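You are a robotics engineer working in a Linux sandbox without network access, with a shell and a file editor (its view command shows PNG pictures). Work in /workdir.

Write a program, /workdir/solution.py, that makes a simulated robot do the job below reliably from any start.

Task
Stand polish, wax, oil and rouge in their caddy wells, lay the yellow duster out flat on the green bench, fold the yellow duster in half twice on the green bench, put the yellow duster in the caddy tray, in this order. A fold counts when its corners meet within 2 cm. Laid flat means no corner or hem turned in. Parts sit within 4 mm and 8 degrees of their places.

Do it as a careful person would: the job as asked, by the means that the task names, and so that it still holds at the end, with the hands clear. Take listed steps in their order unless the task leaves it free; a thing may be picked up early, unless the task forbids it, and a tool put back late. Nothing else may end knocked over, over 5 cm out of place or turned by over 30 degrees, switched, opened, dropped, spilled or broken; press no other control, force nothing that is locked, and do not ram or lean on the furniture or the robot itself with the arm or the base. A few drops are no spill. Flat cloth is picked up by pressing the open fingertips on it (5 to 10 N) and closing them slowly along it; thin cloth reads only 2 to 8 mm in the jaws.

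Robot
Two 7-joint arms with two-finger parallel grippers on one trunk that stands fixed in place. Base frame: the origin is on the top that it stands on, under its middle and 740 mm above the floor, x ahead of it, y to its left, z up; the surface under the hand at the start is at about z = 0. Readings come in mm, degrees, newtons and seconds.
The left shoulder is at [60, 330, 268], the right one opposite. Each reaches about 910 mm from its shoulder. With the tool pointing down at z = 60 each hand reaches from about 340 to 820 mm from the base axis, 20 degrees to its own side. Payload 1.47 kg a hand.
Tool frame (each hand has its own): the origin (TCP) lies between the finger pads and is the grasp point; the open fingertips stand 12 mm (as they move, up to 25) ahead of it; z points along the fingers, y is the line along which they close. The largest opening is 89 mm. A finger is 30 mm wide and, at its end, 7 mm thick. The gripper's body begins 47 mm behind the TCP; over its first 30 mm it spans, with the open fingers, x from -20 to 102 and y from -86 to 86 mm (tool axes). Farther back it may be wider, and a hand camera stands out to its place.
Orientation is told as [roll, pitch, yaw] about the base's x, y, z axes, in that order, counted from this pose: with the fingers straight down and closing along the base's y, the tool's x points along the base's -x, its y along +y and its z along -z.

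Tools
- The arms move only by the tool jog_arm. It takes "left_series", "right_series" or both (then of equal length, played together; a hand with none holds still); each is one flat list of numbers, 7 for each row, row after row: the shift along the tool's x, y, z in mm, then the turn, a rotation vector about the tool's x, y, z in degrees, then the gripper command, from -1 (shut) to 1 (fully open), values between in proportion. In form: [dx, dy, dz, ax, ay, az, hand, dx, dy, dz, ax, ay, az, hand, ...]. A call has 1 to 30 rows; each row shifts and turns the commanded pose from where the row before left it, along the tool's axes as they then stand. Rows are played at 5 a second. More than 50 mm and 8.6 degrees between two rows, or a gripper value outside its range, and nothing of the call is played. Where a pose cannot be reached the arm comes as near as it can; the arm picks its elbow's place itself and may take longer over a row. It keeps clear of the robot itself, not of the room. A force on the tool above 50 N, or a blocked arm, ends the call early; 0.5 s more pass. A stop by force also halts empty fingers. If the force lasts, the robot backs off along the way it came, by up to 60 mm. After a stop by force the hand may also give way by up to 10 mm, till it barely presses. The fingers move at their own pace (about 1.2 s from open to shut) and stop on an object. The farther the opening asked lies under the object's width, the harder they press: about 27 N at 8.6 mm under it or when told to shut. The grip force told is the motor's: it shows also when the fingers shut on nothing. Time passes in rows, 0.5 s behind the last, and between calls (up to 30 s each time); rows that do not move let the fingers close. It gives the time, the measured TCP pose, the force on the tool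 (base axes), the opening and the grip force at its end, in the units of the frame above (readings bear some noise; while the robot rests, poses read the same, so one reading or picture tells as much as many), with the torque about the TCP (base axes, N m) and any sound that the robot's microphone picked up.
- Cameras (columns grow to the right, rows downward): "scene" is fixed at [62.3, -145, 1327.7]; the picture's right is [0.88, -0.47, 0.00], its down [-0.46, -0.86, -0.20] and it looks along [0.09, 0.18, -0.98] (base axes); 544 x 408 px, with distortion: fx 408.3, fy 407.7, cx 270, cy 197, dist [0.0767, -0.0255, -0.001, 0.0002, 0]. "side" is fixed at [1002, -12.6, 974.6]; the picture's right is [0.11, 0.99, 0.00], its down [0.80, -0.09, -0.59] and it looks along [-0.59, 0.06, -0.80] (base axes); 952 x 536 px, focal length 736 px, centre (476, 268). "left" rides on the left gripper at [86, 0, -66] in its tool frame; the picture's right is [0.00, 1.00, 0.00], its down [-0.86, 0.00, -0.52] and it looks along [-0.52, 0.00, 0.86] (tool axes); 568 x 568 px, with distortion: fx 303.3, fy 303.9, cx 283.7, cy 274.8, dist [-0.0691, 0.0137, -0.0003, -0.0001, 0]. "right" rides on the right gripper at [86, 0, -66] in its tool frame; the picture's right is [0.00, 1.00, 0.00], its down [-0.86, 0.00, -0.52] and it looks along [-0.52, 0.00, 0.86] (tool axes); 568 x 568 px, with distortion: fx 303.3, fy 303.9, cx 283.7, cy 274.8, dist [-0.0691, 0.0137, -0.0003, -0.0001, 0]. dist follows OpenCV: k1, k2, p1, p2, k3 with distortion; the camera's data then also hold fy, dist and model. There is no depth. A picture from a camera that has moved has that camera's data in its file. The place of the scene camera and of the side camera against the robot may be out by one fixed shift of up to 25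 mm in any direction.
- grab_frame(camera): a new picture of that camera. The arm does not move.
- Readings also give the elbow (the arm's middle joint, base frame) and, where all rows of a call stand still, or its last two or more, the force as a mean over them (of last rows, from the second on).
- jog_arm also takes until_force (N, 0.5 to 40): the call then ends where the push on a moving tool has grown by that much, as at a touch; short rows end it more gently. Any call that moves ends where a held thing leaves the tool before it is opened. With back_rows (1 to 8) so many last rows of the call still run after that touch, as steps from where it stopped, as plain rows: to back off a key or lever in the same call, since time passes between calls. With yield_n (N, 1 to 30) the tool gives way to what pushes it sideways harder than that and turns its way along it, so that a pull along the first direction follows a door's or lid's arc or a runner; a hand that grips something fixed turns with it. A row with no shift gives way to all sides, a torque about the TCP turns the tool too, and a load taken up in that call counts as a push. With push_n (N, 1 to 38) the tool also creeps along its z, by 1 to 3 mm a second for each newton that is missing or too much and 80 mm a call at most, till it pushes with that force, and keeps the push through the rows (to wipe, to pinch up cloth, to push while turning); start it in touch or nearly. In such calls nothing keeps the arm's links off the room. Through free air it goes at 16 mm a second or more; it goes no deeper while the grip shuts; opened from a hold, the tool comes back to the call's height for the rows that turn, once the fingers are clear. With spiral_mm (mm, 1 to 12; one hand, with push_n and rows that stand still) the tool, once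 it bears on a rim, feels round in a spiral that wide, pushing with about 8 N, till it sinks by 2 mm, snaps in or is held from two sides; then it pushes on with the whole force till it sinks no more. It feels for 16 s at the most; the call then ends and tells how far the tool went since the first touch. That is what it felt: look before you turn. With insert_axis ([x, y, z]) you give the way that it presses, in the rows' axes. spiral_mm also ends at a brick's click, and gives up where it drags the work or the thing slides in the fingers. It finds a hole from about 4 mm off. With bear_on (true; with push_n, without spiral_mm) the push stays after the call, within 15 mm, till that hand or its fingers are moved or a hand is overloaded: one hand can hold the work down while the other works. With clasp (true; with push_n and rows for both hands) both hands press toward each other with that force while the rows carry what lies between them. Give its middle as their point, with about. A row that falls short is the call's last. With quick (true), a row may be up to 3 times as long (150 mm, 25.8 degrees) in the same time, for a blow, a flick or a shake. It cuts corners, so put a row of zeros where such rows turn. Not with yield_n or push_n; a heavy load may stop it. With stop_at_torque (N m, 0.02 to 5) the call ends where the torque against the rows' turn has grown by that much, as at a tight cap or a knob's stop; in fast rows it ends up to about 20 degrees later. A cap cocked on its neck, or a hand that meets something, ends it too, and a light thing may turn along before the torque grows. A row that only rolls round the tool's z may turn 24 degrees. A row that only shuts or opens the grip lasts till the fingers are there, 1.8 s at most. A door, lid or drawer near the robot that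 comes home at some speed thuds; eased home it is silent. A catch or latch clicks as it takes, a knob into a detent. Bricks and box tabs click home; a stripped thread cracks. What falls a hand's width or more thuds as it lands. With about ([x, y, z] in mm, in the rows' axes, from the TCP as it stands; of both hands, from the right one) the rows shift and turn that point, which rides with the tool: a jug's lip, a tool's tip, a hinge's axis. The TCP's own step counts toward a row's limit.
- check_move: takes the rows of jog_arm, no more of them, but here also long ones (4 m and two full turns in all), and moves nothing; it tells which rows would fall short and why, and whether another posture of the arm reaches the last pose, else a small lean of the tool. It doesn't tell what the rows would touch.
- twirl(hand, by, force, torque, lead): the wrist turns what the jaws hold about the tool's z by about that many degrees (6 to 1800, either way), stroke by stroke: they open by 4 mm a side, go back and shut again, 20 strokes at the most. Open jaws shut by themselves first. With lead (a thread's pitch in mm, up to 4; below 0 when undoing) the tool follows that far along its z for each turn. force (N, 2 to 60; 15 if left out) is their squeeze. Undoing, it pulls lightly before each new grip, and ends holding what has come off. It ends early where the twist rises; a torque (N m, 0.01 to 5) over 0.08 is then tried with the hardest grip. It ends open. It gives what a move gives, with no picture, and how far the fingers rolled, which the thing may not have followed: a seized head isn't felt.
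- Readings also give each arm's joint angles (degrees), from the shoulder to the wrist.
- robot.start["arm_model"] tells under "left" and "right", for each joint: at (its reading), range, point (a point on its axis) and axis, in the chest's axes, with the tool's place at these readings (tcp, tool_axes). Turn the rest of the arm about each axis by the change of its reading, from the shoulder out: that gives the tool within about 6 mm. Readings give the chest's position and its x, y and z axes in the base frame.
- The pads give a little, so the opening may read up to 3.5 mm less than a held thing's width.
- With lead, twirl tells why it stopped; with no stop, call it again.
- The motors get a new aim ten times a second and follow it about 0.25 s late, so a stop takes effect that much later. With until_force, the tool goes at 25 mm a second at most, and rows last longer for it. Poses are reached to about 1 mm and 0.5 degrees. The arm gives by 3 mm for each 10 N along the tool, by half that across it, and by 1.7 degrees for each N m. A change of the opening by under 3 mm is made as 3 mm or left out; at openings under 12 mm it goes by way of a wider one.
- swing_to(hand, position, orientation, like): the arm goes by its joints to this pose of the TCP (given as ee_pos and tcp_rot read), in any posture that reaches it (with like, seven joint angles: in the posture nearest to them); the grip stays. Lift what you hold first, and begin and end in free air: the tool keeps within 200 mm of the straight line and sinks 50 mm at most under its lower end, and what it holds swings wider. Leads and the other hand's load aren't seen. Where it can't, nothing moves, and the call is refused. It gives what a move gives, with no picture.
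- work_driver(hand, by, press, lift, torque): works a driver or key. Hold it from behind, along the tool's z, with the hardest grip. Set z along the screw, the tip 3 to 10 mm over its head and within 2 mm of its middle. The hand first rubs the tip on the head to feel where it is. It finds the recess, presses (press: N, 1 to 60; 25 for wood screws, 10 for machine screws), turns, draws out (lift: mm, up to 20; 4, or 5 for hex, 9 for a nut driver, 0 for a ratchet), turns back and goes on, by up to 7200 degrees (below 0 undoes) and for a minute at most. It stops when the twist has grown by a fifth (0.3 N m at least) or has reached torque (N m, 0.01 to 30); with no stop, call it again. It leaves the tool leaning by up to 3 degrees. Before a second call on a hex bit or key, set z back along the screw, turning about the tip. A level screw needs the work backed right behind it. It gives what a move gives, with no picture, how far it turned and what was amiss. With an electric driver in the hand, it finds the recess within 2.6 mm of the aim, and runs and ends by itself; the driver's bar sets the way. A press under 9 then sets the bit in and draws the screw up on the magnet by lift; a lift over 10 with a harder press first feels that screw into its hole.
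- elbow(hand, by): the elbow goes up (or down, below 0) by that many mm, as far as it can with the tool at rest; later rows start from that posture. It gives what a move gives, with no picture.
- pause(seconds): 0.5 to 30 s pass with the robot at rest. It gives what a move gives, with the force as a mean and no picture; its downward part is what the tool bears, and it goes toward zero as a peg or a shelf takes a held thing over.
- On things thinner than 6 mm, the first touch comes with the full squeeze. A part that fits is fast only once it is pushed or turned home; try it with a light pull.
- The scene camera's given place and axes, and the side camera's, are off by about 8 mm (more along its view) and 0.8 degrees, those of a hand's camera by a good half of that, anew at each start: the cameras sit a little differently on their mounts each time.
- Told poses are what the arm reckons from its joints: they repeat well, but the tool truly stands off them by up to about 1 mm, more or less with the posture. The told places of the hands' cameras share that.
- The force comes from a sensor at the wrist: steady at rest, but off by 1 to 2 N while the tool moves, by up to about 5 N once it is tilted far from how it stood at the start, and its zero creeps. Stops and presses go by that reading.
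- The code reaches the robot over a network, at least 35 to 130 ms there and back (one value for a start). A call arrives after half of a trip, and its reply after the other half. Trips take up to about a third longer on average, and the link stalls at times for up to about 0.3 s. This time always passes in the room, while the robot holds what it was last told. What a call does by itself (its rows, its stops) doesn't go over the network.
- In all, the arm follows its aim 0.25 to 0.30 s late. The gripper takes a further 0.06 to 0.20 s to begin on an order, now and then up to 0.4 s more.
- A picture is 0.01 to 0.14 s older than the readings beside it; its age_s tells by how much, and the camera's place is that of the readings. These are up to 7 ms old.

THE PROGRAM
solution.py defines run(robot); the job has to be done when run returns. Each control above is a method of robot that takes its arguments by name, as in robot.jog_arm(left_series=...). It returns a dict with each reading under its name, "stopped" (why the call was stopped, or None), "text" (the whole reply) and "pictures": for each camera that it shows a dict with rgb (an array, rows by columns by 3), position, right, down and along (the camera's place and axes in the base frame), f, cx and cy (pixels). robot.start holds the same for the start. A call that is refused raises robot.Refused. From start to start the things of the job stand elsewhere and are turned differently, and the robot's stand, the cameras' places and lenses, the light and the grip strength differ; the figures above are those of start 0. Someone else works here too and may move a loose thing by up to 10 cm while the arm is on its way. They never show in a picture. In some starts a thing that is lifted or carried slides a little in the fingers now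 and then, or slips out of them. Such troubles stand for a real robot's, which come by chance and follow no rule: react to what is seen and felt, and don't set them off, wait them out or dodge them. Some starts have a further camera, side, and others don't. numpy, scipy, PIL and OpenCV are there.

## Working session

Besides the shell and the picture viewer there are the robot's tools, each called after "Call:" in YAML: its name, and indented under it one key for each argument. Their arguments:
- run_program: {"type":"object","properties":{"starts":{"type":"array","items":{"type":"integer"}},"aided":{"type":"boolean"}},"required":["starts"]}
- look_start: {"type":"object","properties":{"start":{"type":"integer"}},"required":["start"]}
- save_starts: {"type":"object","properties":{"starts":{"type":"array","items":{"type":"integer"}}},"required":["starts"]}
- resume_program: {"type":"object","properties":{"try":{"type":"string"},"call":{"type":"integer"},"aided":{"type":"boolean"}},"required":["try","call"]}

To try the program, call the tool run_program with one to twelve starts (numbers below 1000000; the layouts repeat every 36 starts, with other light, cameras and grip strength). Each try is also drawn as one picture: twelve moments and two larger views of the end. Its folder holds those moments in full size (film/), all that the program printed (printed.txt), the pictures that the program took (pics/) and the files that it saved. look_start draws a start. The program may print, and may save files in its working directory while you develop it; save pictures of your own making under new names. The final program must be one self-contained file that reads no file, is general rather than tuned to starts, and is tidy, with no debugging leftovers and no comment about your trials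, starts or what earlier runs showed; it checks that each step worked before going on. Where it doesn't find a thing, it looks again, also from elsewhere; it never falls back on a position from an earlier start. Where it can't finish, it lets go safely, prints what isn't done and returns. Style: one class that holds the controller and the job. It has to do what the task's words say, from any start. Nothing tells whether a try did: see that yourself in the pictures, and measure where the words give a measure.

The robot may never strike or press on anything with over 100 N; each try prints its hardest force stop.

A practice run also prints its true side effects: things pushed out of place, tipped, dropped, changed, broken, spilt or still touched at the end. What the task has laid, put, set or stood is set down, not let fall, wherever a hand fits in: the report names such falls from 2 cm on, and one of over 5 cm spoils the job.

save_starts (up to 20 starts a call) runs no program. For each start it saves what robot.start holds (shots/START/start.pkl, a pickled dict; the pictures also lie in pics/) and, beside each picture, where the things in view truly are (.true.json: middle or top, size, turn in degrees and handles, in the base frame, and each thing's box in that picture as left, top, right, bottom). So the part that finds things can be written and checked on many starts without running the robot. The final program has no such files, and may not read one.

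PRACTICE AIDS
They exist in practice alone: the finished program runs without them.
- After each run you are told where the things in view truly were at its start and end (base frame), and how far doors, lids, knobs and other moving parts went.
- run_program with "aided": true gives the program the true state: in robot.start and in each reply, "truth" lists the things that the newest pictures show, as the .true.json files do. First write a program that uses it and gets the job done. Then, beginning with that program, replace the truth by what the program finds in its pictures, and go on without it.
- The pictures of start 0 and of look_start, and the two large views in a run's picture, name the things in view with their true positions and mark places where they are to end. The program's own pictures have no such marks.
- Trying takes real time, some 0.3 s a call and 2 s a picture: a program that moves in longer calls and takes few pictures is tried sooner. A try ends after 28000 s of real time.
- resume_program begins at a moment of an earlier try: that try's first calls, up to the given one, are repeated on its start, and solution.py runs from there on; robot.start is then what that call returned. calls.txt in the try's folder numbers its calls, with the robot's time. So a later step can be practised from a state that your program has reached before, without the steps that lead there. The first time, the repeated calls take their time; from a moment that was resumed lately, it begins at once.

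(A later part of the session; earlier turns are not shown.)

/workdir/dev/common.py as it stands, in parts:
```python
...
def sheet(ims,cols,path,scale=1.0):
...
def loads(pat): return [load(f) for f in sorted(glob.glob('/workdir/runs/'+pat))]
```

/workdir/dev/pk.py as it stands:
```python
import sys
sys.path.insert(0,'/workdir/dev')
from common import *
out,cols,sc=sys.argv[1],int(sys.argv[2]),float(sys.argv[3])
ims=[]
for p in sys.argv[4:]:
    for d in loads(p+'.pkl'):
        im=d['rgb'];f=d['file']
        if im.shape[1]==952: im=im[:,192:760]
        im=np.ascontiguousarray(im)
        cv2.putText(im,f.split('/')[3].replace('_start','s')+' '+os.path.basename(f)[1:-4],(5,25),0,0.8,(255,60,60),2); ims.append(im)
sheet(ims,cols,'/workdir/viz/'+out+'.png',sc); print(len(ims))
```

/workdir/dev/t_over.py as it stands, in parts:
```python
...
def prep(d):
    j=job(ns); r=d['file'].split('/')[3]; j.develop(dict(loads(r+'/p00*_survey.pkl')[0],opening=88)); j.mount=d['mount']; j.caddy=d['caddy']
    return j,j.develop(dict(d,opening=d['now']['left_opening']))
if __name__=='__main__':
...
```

View /workdir/viz/a.png

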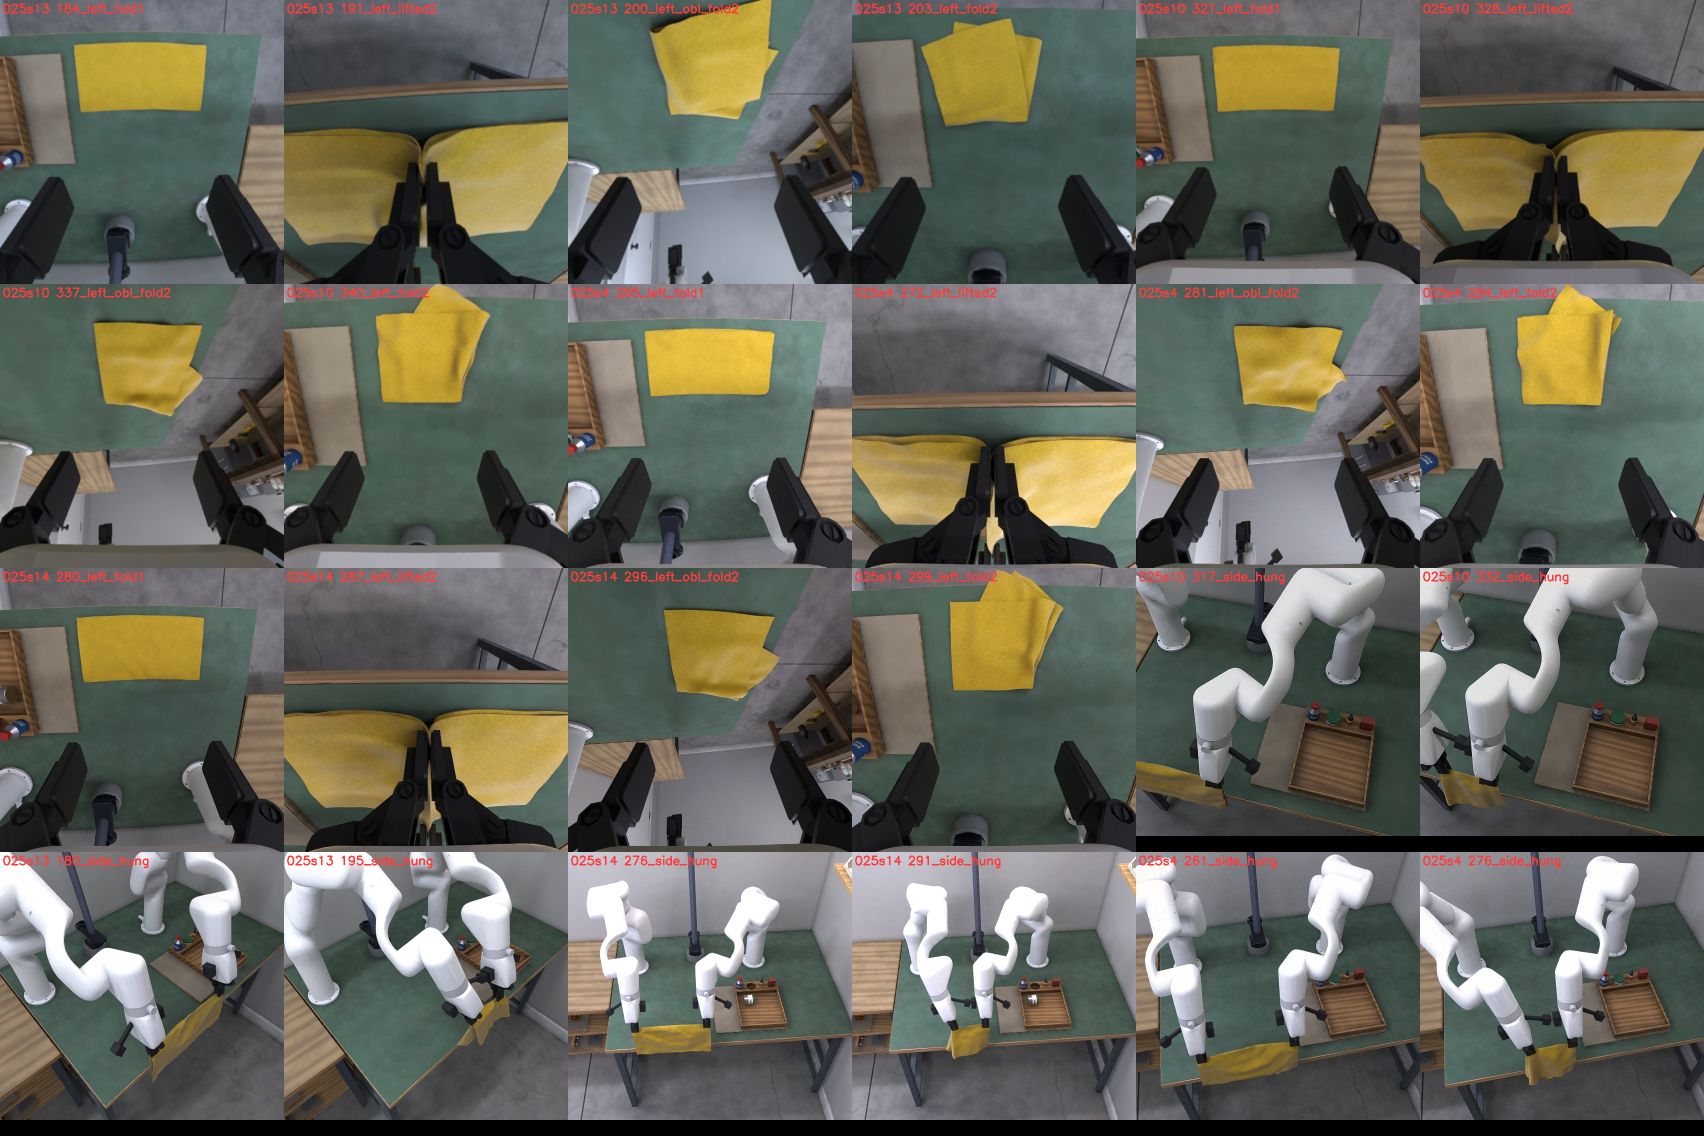

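```bash
cd /workdir; python3 - <<'E'
import sys; sys.path.insert(0,'dev')
from common import *
ims=[]
for s in (10,4,14,11,3,13,19):
    for d in loads('025_start%d/p*lifted2.pkl'%s):
        im=np.ascontiguousarray(d['rgb'][200:400,164:404]); im=cv2.resize(im,None,fx=1.9,fy=1.9,interpolation=cv2.INTER_CUBIC)
        im=np.clip(im*1.4,0,255).astype(np.uint8)
        cv2.putText(im,'s%d %.1f z%.0f'%(s,d['now']['left_opening'],d['now']['left_ee_pos'][2]),(5,20),0,0.7,(255,60,60),2); ims.append(im)
sheet(ims,4,'viz/a.png')
E
for s in 13:185:190 1:235:236 7:336:337; do IFS=: read a b c <<<"$s"; awk -v b=$b -v c=$c '$1>=b&&$1<=c' runs/025_start$a/moves.txt | cut -c1-420; done
```

```text
185 432.3 jog_arm None ([554.3, -75.2, 129.1], [48.1, 37.5, -12.4, 81.8, 10.0, 59.8, 32.1], [215.0, 173.9, 469.1], 49.7, [-4.7, 16.5, 1.8]) ([417.4, -90.9, 124.9], [61.5, -5.4, -26.0, 144.9, -20.9, 29.5, 56.6], [89.0, -324.1, 564.0], 49.7, [4.4, -16.2, -0.5])
186 433.6 jog_arm None ([552.8, -78.1, 49.8], [46.7, 43.5, -10.0, 85.3, 11.9, 50.0, 30.5], [231.2, 161.9, 445.1], 49.7, [-0.8, 17.9, 4.6]) ([414.7, -87.9, 46.4], [58.4, 8.4, -23.5, 147.7, -20.1, 12.4, 59.4], [125.2, -264.1, 551.0], 49.7, [0.7, -17.8, -4.2])
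187 435.5 jog_arm stopped in row 6 (left hand): the force on the tool changed by as much as was asked (hand on the other arm); the commanded pose now lies on the row's line, as far along as the tool got ([546.0, -91.7, 34.4], [47.2, 46.2, -9.2, 83.1, 11.7, 50.2, 31.6], [233.9, 154.1, 434.0], 49.7, [0.1, 0.2, -0.1]) ([411.8, -67.9, 39.1], [59.6, 11.1, -22.6, 146.2, -22.4, 10.6, 61.6], [129.9, -250.0, 546.0], 49.7, [-0
188 436.8 jog_arm None ([549.1, -92.3, 25.6], [47.1, 47.7, -9.2, 82.1, 11.6, 49.8, 31.9], [236.9, 151.0, 426.9], 50.8, [0.4, 2.9, 11.2]) ([415.8, -68.0, 28.4], [59.8, 13.8, -23.0, 145.5, -22.7, 8.7, 62.2], [136.9, -238.9, 541.0], 50.4, [-3.7, -1.5, 7.3])
189 446.3 jog_arm None ([552.2, -96.4, 27.4], [46.4, 47.8, -8.4, 81.7, 12.1, 49.1, 30.8], [240.0, 153.0, 425.9], 4.0, [1.7, 1.0, 18.8]) ([420.5, -63.6, 29.7], [60.3, 14.5, -23.7, 145.0, -23.0, 7.3, 62.8], [138.0, -236.0, 539.9], 7.6, [-1.5, 0.8, 14.3])
190 447.7 jog_arm None ([547.8, -92.5, 46.5], [46.6, 45.9, -8.8, 81.2, 11.3, 53.0, 31.8], [234.9, 156.0, 434.2], 4.0, [4.7, -1.1, 0.9]) ([416.6, -67.6, 52.1], [59.2, 9.1, -22.3, 145.5, -23.4, 13.1, 61.8], [125.1, -259.0, 550.0], 3.2, [-4.8, 1.0, -1.0])
235 548.9 jog_arm None ([557.2, -73.3, 129.7], [45.8, 37.9, -9.7, 80.7, 7.9, 60.7, 32.0], [219.9, 178.1, 466.9], 50.4, [-4.5, 14.8, 2.3]) ([420.8, -87.7, 123.6], [56.9, -4.0, -21.1, 143.7, -19.6, 29.7, 57.0], [91.1, -316.0, 564.0], 50.0, [3.5, -15.5, -2.6])
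236 550.3 jog_arm None ([557.3, -75.5, 129.7], [45.6, 38.0, -9.4, 80.5, 8.2, 60.5, 31.7], [221.0, 178.1, 467.0], 50.4, [-1.9, 12.3, 1.6]) ([419.5, -85.0, 124.1], [56.9, -4.4, -20.9, 144.4, -19.7, 28.5, 58.2], [90.0, -317.8, 564.0], 50.0, [1.0, -12.1, -1.6])
336 786.2 jog_arm None ([551.9, -68.1, 129.9], [51.2, 37.0, -16.7, 83.2, 12.5, 60.1, 31.5], [208.1, 171.0, 472.0], 50.2, [-5.9, 15.5, 2.9]) ([419.8, -88.6, 124.6], [62.6, -4.8, -27.0, 144.3, -20.9, 29.3, 55.4], [90.9, -321.1, 564.1], 49.8, [5.8, -15.3, -2.6])
337 787.6 jog_arm None ([551.6, -69.3, 130.3], [51.0, 37.0, -16.5, 83.1, 12.7, 60.2, 31.4], [208.1, 171.0, 472.0], 50.2, [-5.4, 13.2, 2.4]) ([418.8, -86.7, 125.5], [62.7, -5.1, -27.2, 144.6, -18.9, 28.7, 54.5], [91.0, -322.9, 564.0], 49.8, [5.8, -12.8, -2.1])
```

View /workdir/viz/a.png

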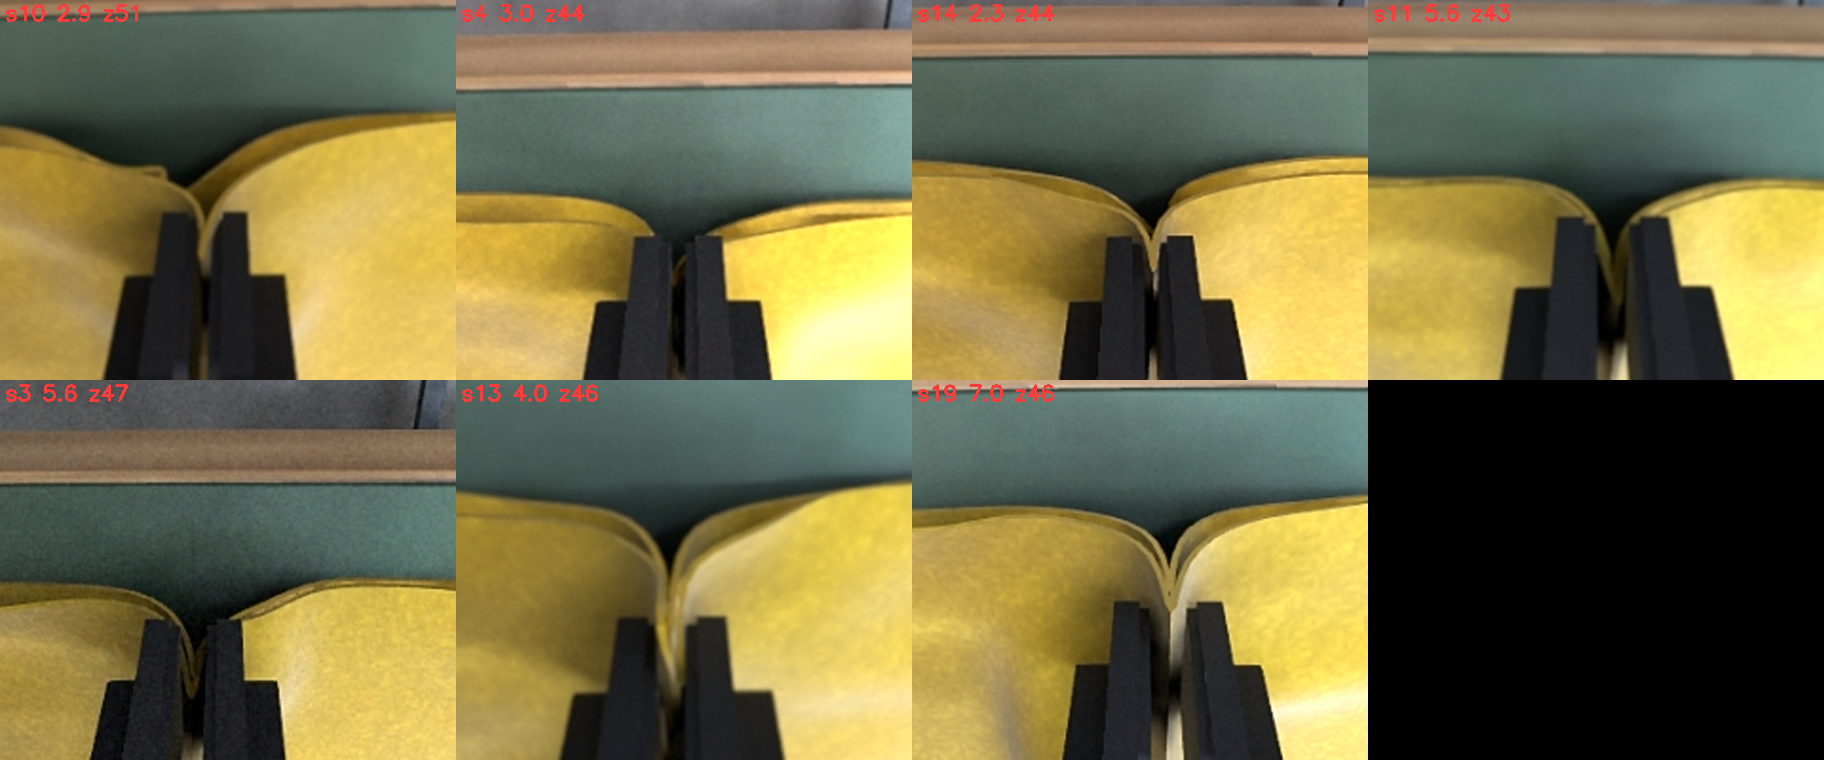

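```bash
cd /workdir; python3 dev/pk.py a 5 0.66 '025_start11/p*obl_fold2' '025_start11/p*pressed3' '025_start11/p*lifted3' '025_start11/p*hung3' '025_start11/p*laid3' '025_start11/p*obl_stowed' '025_start11/p*left_stowed' '025_start3/p*obl_fold2' '025_start3/p*pressed3' '025_start3/p*lifted3' '025_start3/p*hung3' '025_start3/p*laid3' '025_start3/p*obl_stowed' '025_start3/p*left_stowed'; grep -h "snap hung3\|snap laid3" runs/025_start*/log.txt
```

```text
14
[349 821s 2320r] snap hung3 [[491, 176, 10], [493, 176, 13], [431, 183, 10], [497, 174, 35]] 174.0 0.1
[351 825s 2338r] snap laid3 [[496, 254, 23], [501, 264, 23], [470, 243, 15], [500, 282, 24]] 59.0 0.2
[253 586s 1573r] snap hung3 [[502, 179, 10], [509, 194, 26], [487, 191, 10], [488, 180, 10]] 176.0 0.1
[255 590s 1598r] snap laid3 [[501, 248, 16], [509, 267, 15], [491, 254, 15], [486, 248, 21]] 59.0 0.2
```

View /workdir/viz/a.png

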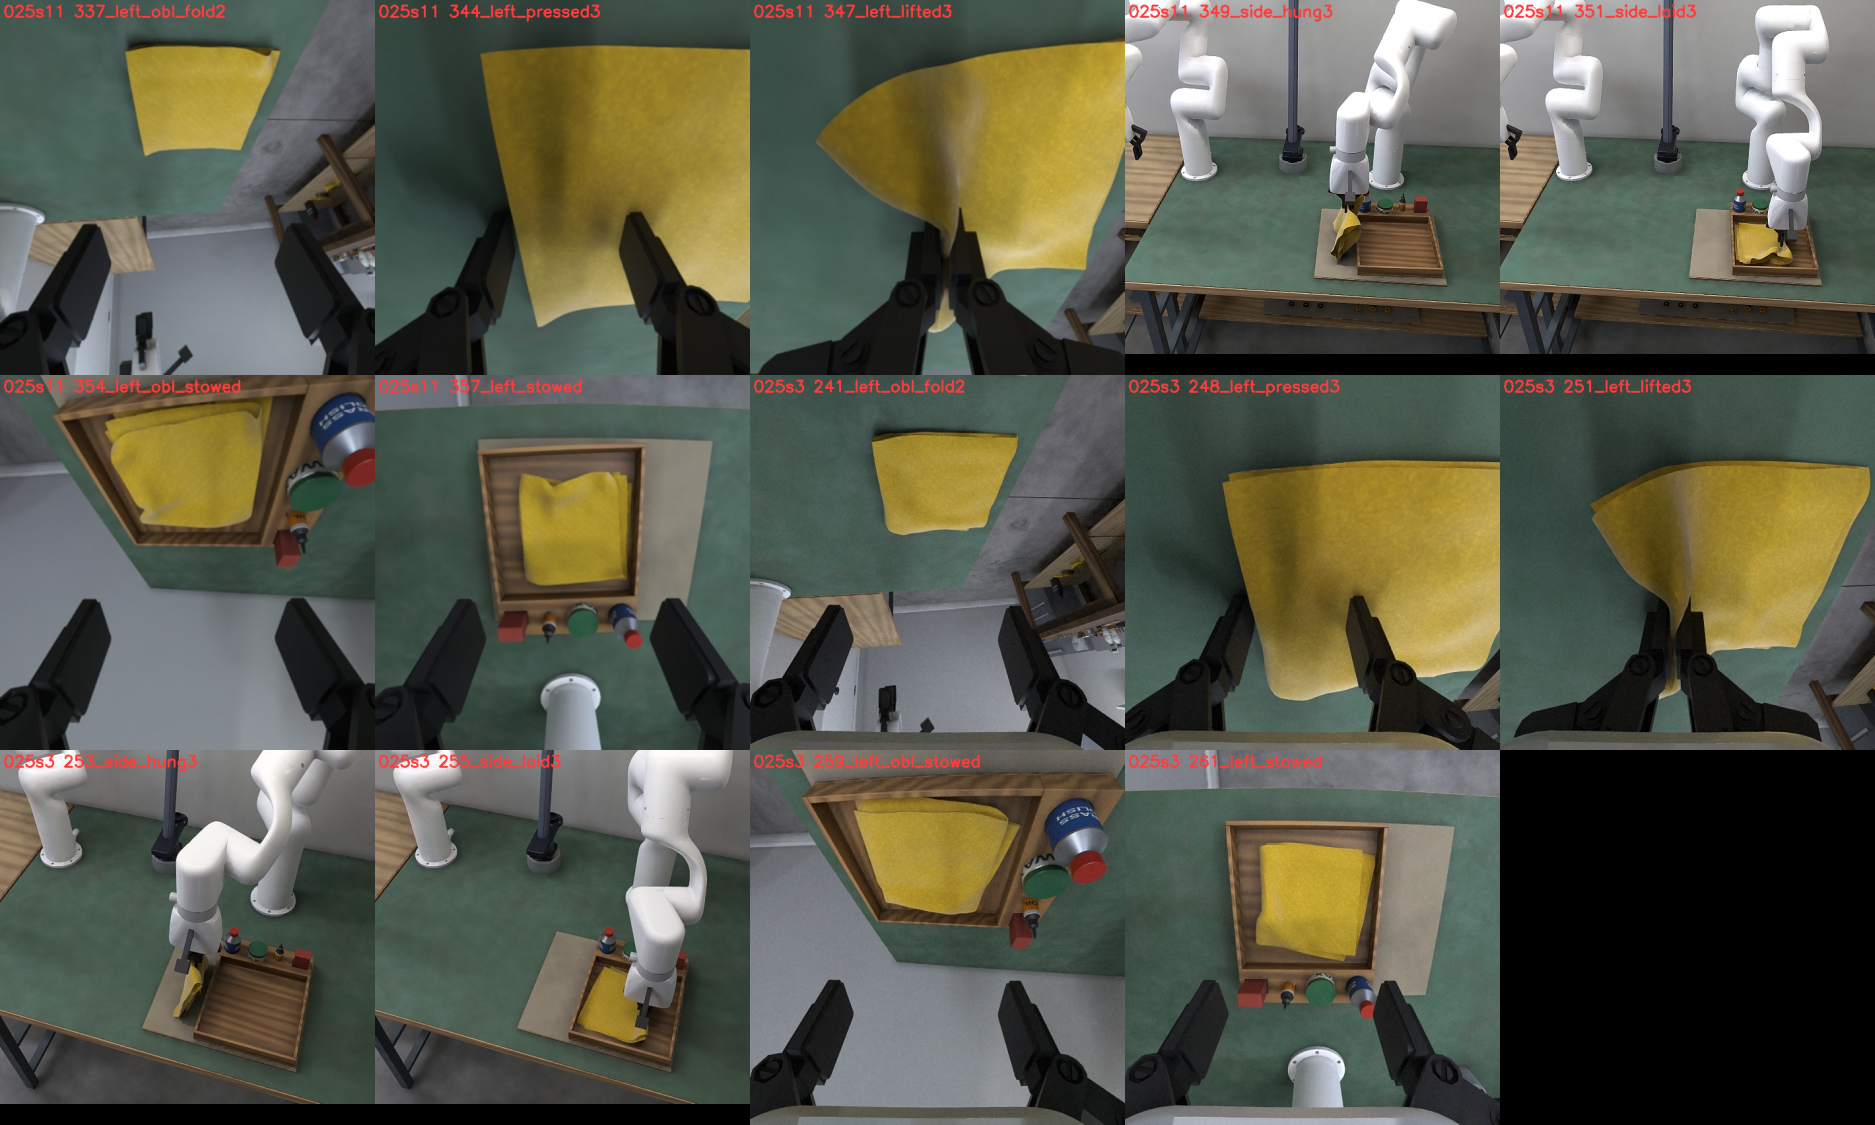

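```bash
cd /workdir; grep -v "found\|caddy \[\|cloth under" runs/025_start14/log.txt | awk '/bench/{exit} {print}' | cut -c1-170 | sed -E 's/^\[([0-9]+) [^]]*\]/\1/' | sed 's/; the commanded.*//' ; echo; grep -v "caddy \[\|cloth under" runs/025_start19/log.txt | awk '/bench/{exit} {print}' | grep -v "found \(pol\|wax\|rou\)" | cut -c1-150 | sed -E 's/^\[([0-9]+) [^]]*\]/\1/' | sed 's/; the commanded.*//' | tail -42
```

```text
11 calibrated [400.7, 300.8, 0.1] [-2.7, -2.6, 0.4, 0.3, 0.3, 0.5]
11 plans polish [[-11.6, 150, 0, 12.0], [-11.4, 160, 0, 12.0]]
14 PART polish_hover [358.0, 101.0, 57.0] -39.0 0
14 hover polish [358.8, 101.2, 8.8] [-0.0, 0.0, 100.0] 92.1
17 gripped polish 38.0 [358.6, 101.0, 65.9] [0.1, -0.1, 0.5]
20 PART polish_held [292.0, 215.0, 105.0] 87.0 0
20 in hand polish was [[0.1, -0.0, 57.1], 0, 38] seen [[0.4, 0.0, 57.6], -1.5, 38] 93.8
20 well [291.3, 215.9, 41.0] was [291.8, 215.6, 41.0] 89.1
22 down polish 25.6 [0.0, -0.2, -1.0]
30 plans wax [[-9.1, 100, 0, 10.7], [-8.9, 110, 0, 10.7]]
33 PART wax_hover [450.0, 146.0, 34.0] -169.0 0
33 hover wax [450.4, 145.9, 8.5] [0.0, -0.0, 100.0] 98.2
35 HITCH the hand met something on its way to the wax
43 plans wax [[-18.2, 90, 0, 23.3], [-17.9, 100, 0, 22.2]]
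46 PART wax_hover [401.0, 115.0, 34.0] 180.0 0
46 hover wax [401.5, 115.2, 8.0] [-0.0, 0.0, 100.0] 98.4
49 gripped wax 48.1 [401.0, 115.4, 59.8] [0.0, -0.1, 0.2]
50 HITCH stopped in row 20 (left hand): the held thing left the tool
101 plans oil [[-16.2, 170, 0, 17.0], [-15.8, 140, 0, 17.0]]
104 PART oil_hover [512.0, 120.0, 53.0] 90.0 0
104 hover oil [512.0, 120.2, 7.7] [0.0, -0.0, 100.0] 84.9
107 gripped oil 20.0 [511.9, 120.0, 62.1] [0.0, -0.4, 0.2]
110 PART oil_held [292.0, 331.0, 103.0] -160.0 0
110 in hand oil was [[-0.2, -0.0, 54.4], 0, 20] seen [[-1.4, -0.0, 54.3], 0.0, 20] 86.3
110 well [291.1, 329.6, 41.0] was [292.0, 329.6, 41.0] 98.0
112 down oil 18.9 [-0.2, -1.2, -0.3]
113 spiral oil 28.2 [-0.2, 0.5, 1.3]
121 plans rouge [[14.4, -90, 72, 31.0], [18.3, -90, 65, 17.4]]
124 PART rouge_hover [497.0, 13.0, 12.0] 159.0 90
124 hover rouge [509.4, 45.3, 12.4] [-35.5, -93.5, -1.7] 100.0
127 gripped rouge 36.0 [493.8, 4.0, 32.4] [0.0, -0.7, 0.3]
130 PART rouge_tray [440.0, 235.0, 94.0] 179.0 1
130 in hand rouge was [[-35.2, 0.0, 33.3], 72, 36] seen [[-34.8, -0.0, 33.3], 70.8, 36] 94.8
132 tray rouge [1.2, -0.4, 0.3] [0.0, -0.1, 0.1]
140 plans rouge [[-8.3, 0, 0, 10.5], [4.2, 180, 0, 10.5]]
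143 PART rouge_hover [441.0, 234.0, 49.0] 179.0 0
143 hover rouge [441.5, 234.1, 14.7] [0.0, -0.0, 100.0] 100.0
146 gripped rouge 24.1 [441.4, 234.5, 75.5] [0.3, -0.1, 0.1]
149 PART rouge_held [292.0, 383.0, 92.0] -90.0 0
149 in hand rouge was [[-0.0, 0.0, 60.8], 0, 24] seen [[-1.1, 0.0, 60.7], 0.4, 24] 97.8
149 well [291.1, 383.9, 41.0] was [291.5, 384.3, 41.0] 82.2
151 down rouge 25.9 [-0.5, -0.1, 0.8]
159 MISSING ['wax']

108 PART wax_hover [371.0, 192.0, 33.0] 0.0 90
108 hover wax [370.9, 219.6, 32.4] [-0.1, -100.0, 1.6] 99.3
111 gripped wax 47.7 [371.1, 185.5, 39.5] [-0.3, 0.2, 0.0]
114 PART wax_tray [438.0, 299.0, 86.0] -64.0 1
114 in hand wax was [[-30.5, 0.0, 16.7], 72, 48] seen [[-30.9, -0.0, 12.8], 78.2, 48] 85.7
116 tray wax [-0.7, 0.2, 4.9] [-0.5, -1.0, -0.2]
124 found oil [[63, [511.6, 170.2, 8.7], [0.2, -0.7, 100.0]], [30, [242.8, 360.7, 10.4], [72.2, -67.9, 13.2]]]
124 plans wax [[-17.9, 120, 0, 20.9], [-17.9, 80, 0, 21.1]]
128 PART wax_hover [442.0, 321.0, 39.0] -60.0 0
128 hover wax [441.5, 321.6, 13.4] [-0.0, 0.0, 100.0] 98.9
131 gripped wax 47.7 [441.9, 321.3, 65.0] [-0.1, 0.1, 0.4]
134 PART wax_held [294.0, 345.0, 83.0] 102.0 0
134 in hand wax was [[-0.2, 0.0, 51.6], 0, 48] seen [[-2.0, 0.0, 51.3], 1.8, 48] 61.9
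134 well [293.1, 344.1, 41.0] was [293.5, 344.3, 41.0] 79.6
136 down wax 21.7 [-0.4, -0.3, -1.1]
144 found oil [[62, [511.2, 170.5, 9.0], [0.3, -1.3, 100.0]], [16, [494.3, 145.9, 16.3], [43.3, 89.5, -10.2]]]
144 plans oil [[-7.0, 100, 0, 8.6], [-6.3, 280, 0, 8.6]]
147 PART oil_hover [512.0, 170.0, 53.0] 90.0 0
147 hover oil [512.0, 170.7, 9.0] [0.0, -0.0, 100.0] 66.0
150 gripped oil 19.8 [511.8, 171.8, 64.4] [-0.2, 0.0, 0.2]
151 HITCH stopped in row 9 (left hand): the held thing left the tool
159 found oil [[63, [546.0, 185.8, 20.9], [90.9, 37.3, -18.5]], [62, [546.1, 185.6, 20.8], [90.6, 38.2, -18.5]]]
159 plans oil [[18.4, 179.0, 72, 15.6], [41.8, 179.0, 105, 32.5]]
162 PART oil_hover [588.0, 202.0, 12.0] 126.0 100
162 hover oil [545.9, 185.1, 19.6] [90.7, 38.9, -16.0] 88.5
165 gripped oil 19.5 [598.6, 207.1, 32.9] [0.1, -0.2, 0.4]
166 HITCH stopped in row 7 (left hand): the held thing left the tool
174 found oil [[22, [353.6, 362.1, 8.7], [-99.2, -7.3, 10.2]], [21, [357.5, 293.9, 10.2], [-94.4, -32.7, 5.4]]]
188 found oil [[13, [355.8, 309.8, 8.2], [-97.9, -16.9, 11.4]], [12, [356.2, 304.2, 7.3], [-99.1, -7.5, 11.1]]]
194 found oil [[22, [355.9, 306.0, 7.8], [-99.0, -8.9, 10.7]], [21, [352.7, 357.4, 7.3], [-97.8, 18.3, 10.1]]]
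209 found oil [[14, [355.6, 310.2, 7.8], [-97.8, -16.2, 12.9]], [14, [355.8, 307.9, 7.5], [-98.7, -8.3, 13.5]]]
215 found oil [[27, [352.9, 363.5, 7.9], [-99.0, -9.4, 10.2]], [26, [352.8, 361.9, 7.8], [-99.3, 5.6, 10.4]]]
215 plans rouge [[-18.6, 0, 0, 41.0], [-17.5, 180, 0, 41.0]]
218 PART rouge_hover [518.0, 129.0, 44.0] 90.0 0
218 hover rouge [517.8, 129.5, 9.2] [-0.0, 0.0, 100.0] 100.0
221 gripped rouge 24.0 [517.8, 129.6, 70.8] [-0.2, 0.0, -0.2]
224 PART rouge_held [288.0, 451.0, 92.0] -87.0 0
224 in hand rouge was [[0.0, -0.0, 61.6], 0, 24] seen [[0.3, -0.0, 61.1], 0.1, 24] 99.1
224 well [287.3, 450.6, 41.0] was [287.6, 451.2, 41.0] 81.2
226 down rouge 26.8 [0.1, 0.0, 0.3]
234 found oil [[23, [352.9, 364.1, 7.9], [-98.9, -9.8, 11.3]], [23, [357.3, 287.9, 8.0], [-98.6, -12.8, 10.4]]]
234 MISSING ['oil']
```

```bash
cd /workdir; ls; ls src; wc -l src/*; cat build.sh; cat src/a_head.py src/b_motion.py
```

```text
build.sh
dev
exp
pics
runs
shots
solution.py
src
start0
viz
a_head.py
b_motion.py
c2_parts.py
c_vision.py
d_parts.py
dev.py
e_cloth.py
x1.py
x2.py
x3.py
x4.py
x5.py
x6.py
x7.py
x8.py
xb.py
   85 src/a_head.py
  190 src/b_motion.py
  140 src/c2_parts.py
  230 src/c_vision.py
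  303 src/d_parts.py
   33 src/dev.py
  404 src/e_cloth.py
   27 src/x1.py
   42 src/x2.py
   89 src/x3.py
   30 src/x4.py
   28 src/x5.py
   11 src/x6.py
   34 src/x7.py
   20 src/x8.py
   31 src/xb.py
 1697 total
#!/bin/bash
cd /workdir; out=""; for p in "$@"; do out="$out src/$p.py"; done; cat $out > solution.py; python3 -c "import ast;ast.parse(open('/workdir/solution.py').read())"
"""Fill the polishing caddy, then spread the duster, fold it twice and lay it in the tray.

Lengths are in mm and angles in degrees, in the robot's base frame.
"""
import re

import cv2
import numpy as np
from scipy.spatial import cKDTree
from scipy.spatial.transform import Rotation

HANDS = ("left", "right")
SIDE_OF = {"left": 1, "right": -1}
SHOULDER = {"left": np.array([60.0, 330.0, 268.0]), "right": np.array([60.0, -330.0, 268.0])}
UPPER_ARM, FOREARM, WRIST_BACK, WRIST_ASIDE = 297.7, 351.2, 247.0, 76.0
REACH = 120.0, 636.0        # from the shoulder to the wrist
ELBOW_LEAN = 120.0          # an upper arm that leans farther back comes near the wall
OPEN = 88.7
FINGERTIP = 25.0            # ahead of the TCP, with the jaws nearly shut
CAMERA = np.array([86.0, 0.0, -66.0])
FINGER_ROW = 340            # the hand camera sees its own fingers below this row
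DOWN = np.diag([-1.0, 1.0, -1.0])
UP = np.array([0.0, 0.0, 1.0])

# The caddy in its own frame: the wells lie along y at the low end of x.
CADDY_HALF, CADDY_TOP, CADDY_FLOOR = np.array([142.0, 112.0]), 41.0, 14.0
TRAY, TRAY_HALF = np.array([29.0, 0.0]), np.array([107.0, 106.0])
WELLS = {name: np.array([-109.0, y]) for name, y in (("polish", -85), ("wax", -23), ("oil", 29), ("rouge", 84))}

# Each part by its width in the jaws, the height of the grip over its foot, the paints that it is known
# by with their heights, and its profile from the foot up: (height, radius, paint up to there).
PLAIN, BLUE, RED, GREEN, ORANGE, BLACK, WHITE = range(7)
PARTS = {
    "polish": dict(width=38, grip=57, keys=[(BLUE, 46), (RED, 91)], profile=[
        (0, 19, PLAIN), (27, 19, PLAIN), (66, 19, BLUE), (80, 9, PLAIN), (84, 11, PLAIN), (95, 11, RED), (95, 0, RED)]),
    "wax": dict(width=48, grip=52, keys=[(GREEN, 49)], profile=[
        (0, 23.7, PLAIN), (18, 23.7, PLAIN), (43.5, 23.7, WHITE), (44, 24.2, GREEN), (50, 24.2, GREEN), (50, 0, GREEN)]),
    "oil": dict(width=20, grip=55, keys=[(ORANGE, 41), (BLACK, 64)], profile=[
        (0, 10, PLAIN), (30, 10, WHITE), (52, 10, ORANGE), (58, 10, PLAIN), (66, 5.5, BLACK), (73, 5.5, BLACK),
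        (74, 2.8, PLAIN), (88, 1.6, PLAIN), (88, 0, PLAIN)]),
    "rouge": dict(width=24, grip=61, keys=[(RED, 35)], profile=[
        (0, 11, RED), (1, 11.8, RED), (69, 11.8, RED), (70, 11, RED), (70, 0, RED)]),
}
BENCH_COLOUR = np.array([60.0, 88.0, 76.0])

DUSTER = 330.0              # length of a hem
BITE = 44.0                 # opening from which cloth is pinched
MAP_X, MAP_Y = (100, 700), (-480, 560)


class Hitch(Exception):
    """A step did not go as planned and has to be tried again."""


def rot(vector):
    return Rotation.from_rotvec(np.asarray(vector, float), degrees=True).as_matrix()


def unit(vector):
    vector = np.asarray(vector, float)
    return vector / np.maximum(np.linalg.norm(vector, axis=-1, keepdims=True), 1e-9)


def heading(vector):
    return np.degrees(np.arctan2(vector[1], vector[0]))


def toward(angle):
    return np.array([np.cos(np.radians(angle)), np.sin(np.radians(angle))])


def across(vector):
    """The plane vector turned a quarter turn to the left."""
    return np.asarray(vector) @ [[0.0, 1.0], [-1.0, 0.0]]


def ramp(value, low, high):
    return np.clip((value - low) / (high - low), 0, 1)


def tool(yaw, lean=(0.0, 0.0)):
    """Fingers down, the camera facing yaw; lean swings the fingertips toward +x and +y."""
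    return rot([lean[1], -lean[0], 0]) @ rot([0, 0, yaw]) @ DOWN


class CaddyJob:
    """The controller of both arms and the job that they do."""

    def __init__(self, robot):
        self.robot = robot
        self.now = dict(robot.start)
        self.grip = {hand: OPEN for hand in HANDS}
        self.mount = np.zeros(6)        # shift and turn of the left camera from its told place
        self.balance = None             # gains that give the bench its known colour
        self.meshes = {name: self.mesh(name) for name in PARTS}
        self.caddy = None               # x, y and turn
        self.poses = {}                 # of the parts, as last seen
        self.brink = None               # x of the bench's far edge
        self.board_edge = None          # y up to which the bench is clear
        self.spot = None                # middle of the place for the spread duster
        self.rounds = 70                # tries left for spreading it
        self.overboard = False          # whether it may hang over the bench's edge
        self.rng = np.random.default_rng(0)

    # ---------------------------------------------------------------- arms

    def call(self, name, **arguments):
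        try:
            reply = getattr(self.robot, name)(**arguments)
        except self.robot.Refused as refusal:
            raise Hitch(f"{name} was refused: {refusal}") from None
        self.now.update(reply)
        return reply

    def persist(self, step, *arguments, tries=3):
        """Do a step, beginning it anew after a hitch."""
        for _ in range(tries - 1):
            try:
                return step(*arguments)
            except Hitch as hitch:
                self.note("AGAIN", step.__name__, hitch)
                continue
        return step(*arguments)

    def pos(self, hand):
        return np.array(self.now[hand + "_ee_pos"], float)

    def ori(self, hand):
        return Rotation.from_euler("xyz", self.now[hand + "_tcp_rot"], degrees=True).as_matrix() @ DOWN

    def force(self, hand):
        return np.array(self.now[hand + "_wrist_force"], float)

    def opening(self, hand):
        return self.now[hand + "_opening"]

    def has_cloth(self, hand):
        return self.grip[hand] == 0 and 1 < self.opening(hand) < 20

    @staticmethod
    def split(axes):
        """An orientation as the swing of the fingers out of the vertical and the yaw."""
        pivot = np.cross(axes[:, 2], UP)
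        swing = unit(pivot) * np.degrees(np.arctan2(np.linalg.norm(pivot), -axes[2, 2]))
        return swing, heading((rot(-swing) @ axes @ DOWN)[:, 0])

    @staticmethod
    def arm_shape(hand, point, axes):
        """Azimuth of the arm's plane, angle of the upper arm in it, and distance to the wrist."""
        wrist = point - WRIST_BACK * axes[:, 2] - SHOULDER[hand]
        out = unit(wrist * [1, 1, 0])
        wrist = wrist + WRIST_ASIDE * unit(np.cross(axes[:, 2], np.cross(out, UP)))
        reach = np.linalg.norm(wrist)
        bend = np.arccos(np.clip((UPPER_ARM**2 + reach**2 - FOREARM**2) / (2 * UPPER_ARM * reach), -1, 1))
        return heading(out), np.degrees(bend + np.arctan2(wrist[2], wrist @ out)), reach

    def elbow_lean(self, hand, point, axes):
        """How far back the upper arm may lean; the arm does not always turn fully to the side."""
        wrist = point - WRIST_BACK * axes[:, 2]
        return self.arm_shape(hand, point - [0, 0.4 * (wrist[1] - SHOULDER[hand][1]), 0], axes)[1]

    def can_reach(self, hand, point, axes):
        point = np.asarray(point, float)
        return self.elbow_lean(hand, point, axes) < ELBOW_LEAN + 3 and REACH[0] < self.arm_shape(hand, point, axes)[2] < REACH[1]

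    def off_wall(self, hand, point, axes):
        """The point, moved out from the shoulder until the elbow keeps clear of the wall."""
        point = np.array(point, float)
        out = unit((point - SHOULDER[hand]) * [1, 0.4, 0])
        while self.elbow_lean(hand, point, axes) > ELBOW_LEAN:
            point += 2 * out
        return point

    def roll_at(self, hand, point, axes):
        """About what the last joint reads at this pose."""
        turn = self.split(axes)[1] - self.arm_shape(hand, point, axes)[0]
        return SIDE_OF[hand] * (turn % 360 - 180)

    def leg(self, hand, start, end):
        """The poses between two poses, as a function of the share of the way gone."""
        (swing0, yaw0), (swing1, yaw1) = self.split(start[1]), self.split(end[1])
        rolls = [SIDE_OF[hand] * self.roll_at(hand, *pose) for pose in (start, end)]
        if np.allclose(start[0], self.pos(hand)):
            rolls[0] += 360 * round((SIDE_OF[hand] * self.now[hand + "_joint angles"][6] - rolls[0]) / 360) * (abs(rolls[0]) > 120)
        azimuth, most = self.arm_shape(hand, *start)[0], max(155, *np.abs(rolls))
        turn = rolls[1] - rolls[0] + self.arm_shape(hand, *end)[0] - azimuth
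        slack = [np.linalg.norm(self.off_wall(hand, *pose) - pose[0]) for pose in (start, end)]

        def pose_at(share):
            point, swing = start[0] + share * (end[0] - start[0]), rot(swing0 + share * (swing1 - swing0))
            roll = rolls[0] + share * turn - self.arm_shape(hand, point, swing @ DOWN)[0] + azimuth
            axes = swing @ rot([0, 0, yaw0 + share * turn + np.clip(roll, -most, most) - roll]) @ DOWN
            push = self.off_wall(hand, point, axes) - point
            needed = np.linalg.norm(push) - np.interp(share, (0, 1), slack)
            return point + unit(push) * max(needed, 0), axes

        return pose_at, np.linalg.norm(end[0] - start[0]), np.hypot(turn, np.linalg.norm(swing1 - swing0))

    def rows_for(self, paths, step):
        """Rows for jog_arm, the waypoint that each leads to, and where they end.

        A path is a list of (point, axes, opening, least number of rows); None keeps what there is.
        """
        state = {hand: (self.pos(hand), self.ori(hand), self.grip[hand]) for hand in paths}
        rows, leads = {hand: [] for hand in paths}, []
        for index, stage in enumerate(zip(*paths.values())):
            legs, count = {}, 1
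            for hand, waypoint in zip(paths, stage):
                *goal, least = (*waypoint, None, None, None)[:4]
                goal = [old if new is None else np.asarray(new, float) for old, new in zip(state[hand], goal)]
                pose_at, length, angle = self.leg(hand, state[hand][:2], goal[:2])
                count = max(count, least or 1, int(np.ceil(length / step)), int(np.ceil(angle / 7.5)))
                legs[hand] = pose_at, state[hand][2] if least else goal[2], goal[2]
                state[hand] = goal
            while True:
                shares = np.linspace(0, 1, count + 1)
                poses = {hand: [pose_at(share) for share in shares] for hand, (pose_at, _, _) in legs.items()}
                if all(np.linalg.norm(b[0] - a[0]) < 49 and np.trace(a[1].T @ b[1]) > 1 + 2 * np.cos(np.radians(8.4))
                       for way in poses.values() for a, b in zip(way, way[1:])):
                    break
                count += 1
            leads += [index] * count
            for hand, way in poses.items():
                for (p0, r0), (p1, r1), width in zip(way, way[1:], np.interp(shares[1:], (0, 1), legs[hand][1:])):
                    turn = Rotation.from_matrix(r0.T @ r1).as_rotvec(degrees=True)
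                    rows[hand].append([*(r0.T @ (p1 - p0)), *turn, np.clip(2 * width / OPEN - 1, -1, 1)])
        return rows, leads, state

    def move(self, paths, step=40.0, **options):
        """Play the paths together. With options, returns why the call stopped, if it did."""
        rows, leads, ends = self.rows_for(paths, step)
        for first in range(0, len(leads), 30):
            series = {hand + "_series": np.ravel(rows[hand][first:first + 30]).tolist() for hand in paths}
            stopped = self.call("jog_arm", **series, **options)["stopped"]
            if stopped:
                break
        if stopped and "left the tool" in stopped:
            # Cloth that only settles in the jaws is told of in the same words.
            pinching = [hand for hand in paths if self.grip[hand] == 0]
            if not pinching or not all(map(self.has_cloth, pinching)):
                raise Hitch(stopped)
            row = re.search(r"row (\d+)", stopped)
            index = leads[min(first + (int(row[1]) - 1 if row else 30), len(leads) - 1)]
            self.note("settled", stopped[:40], [self.opening(hand) for hand in paths])
            return self.move({hand: path[index:] for hand, path in paths.items()}, step, **options)
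        if stopped and (not options or "limit" in stopped or "blocked" in stopped):
            raise Hitch(stopped)
        for hand, (point, _, width) in ends.items():
            self.grip[hand] = float(width)
            if not options and np.linalg.norm(self.pos(hand) - point) > 12:
                raise Hitch(f"the {hand} hand fell short")
        return stopped

    def go(self, hand, *waypoints, **options):
        return self.move({hand: waypoints}, **options)

    def straighten(self, hand):
        """Bring the elbow back over the line from the shoulder to the wrist."""
        azimuth = self.arm_shape(hand, self.pos(hand), self.ori(hand))[0]
        if abs(self.now[hand + "_joint angles"][0] + SIDE_OF[hand] * azimuth) > 30:
            self.call("elbow", hand=hand, by=150)

    @staticmethod
    def viewpoint(eye, target, yaw):
        """Tool pose that puts the camera at eye, the part of its picture above the fingers on target."""
        along = unit(np.subtract(target, eye))
        right = np.r_[across(toward(yaw)), 0]
        right = unit(right - along * (right @ along))
        axes = np.column_stack([np.cross(right, along), right, along]) @ rot([0, 12, 0])
        return eye - axes @ CAMERA, axes

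    def park(self, hand):
        point = [370, 330, 300] if hand == "left" else [370, -430, 260]
        return point, tool(180), OPEN
```

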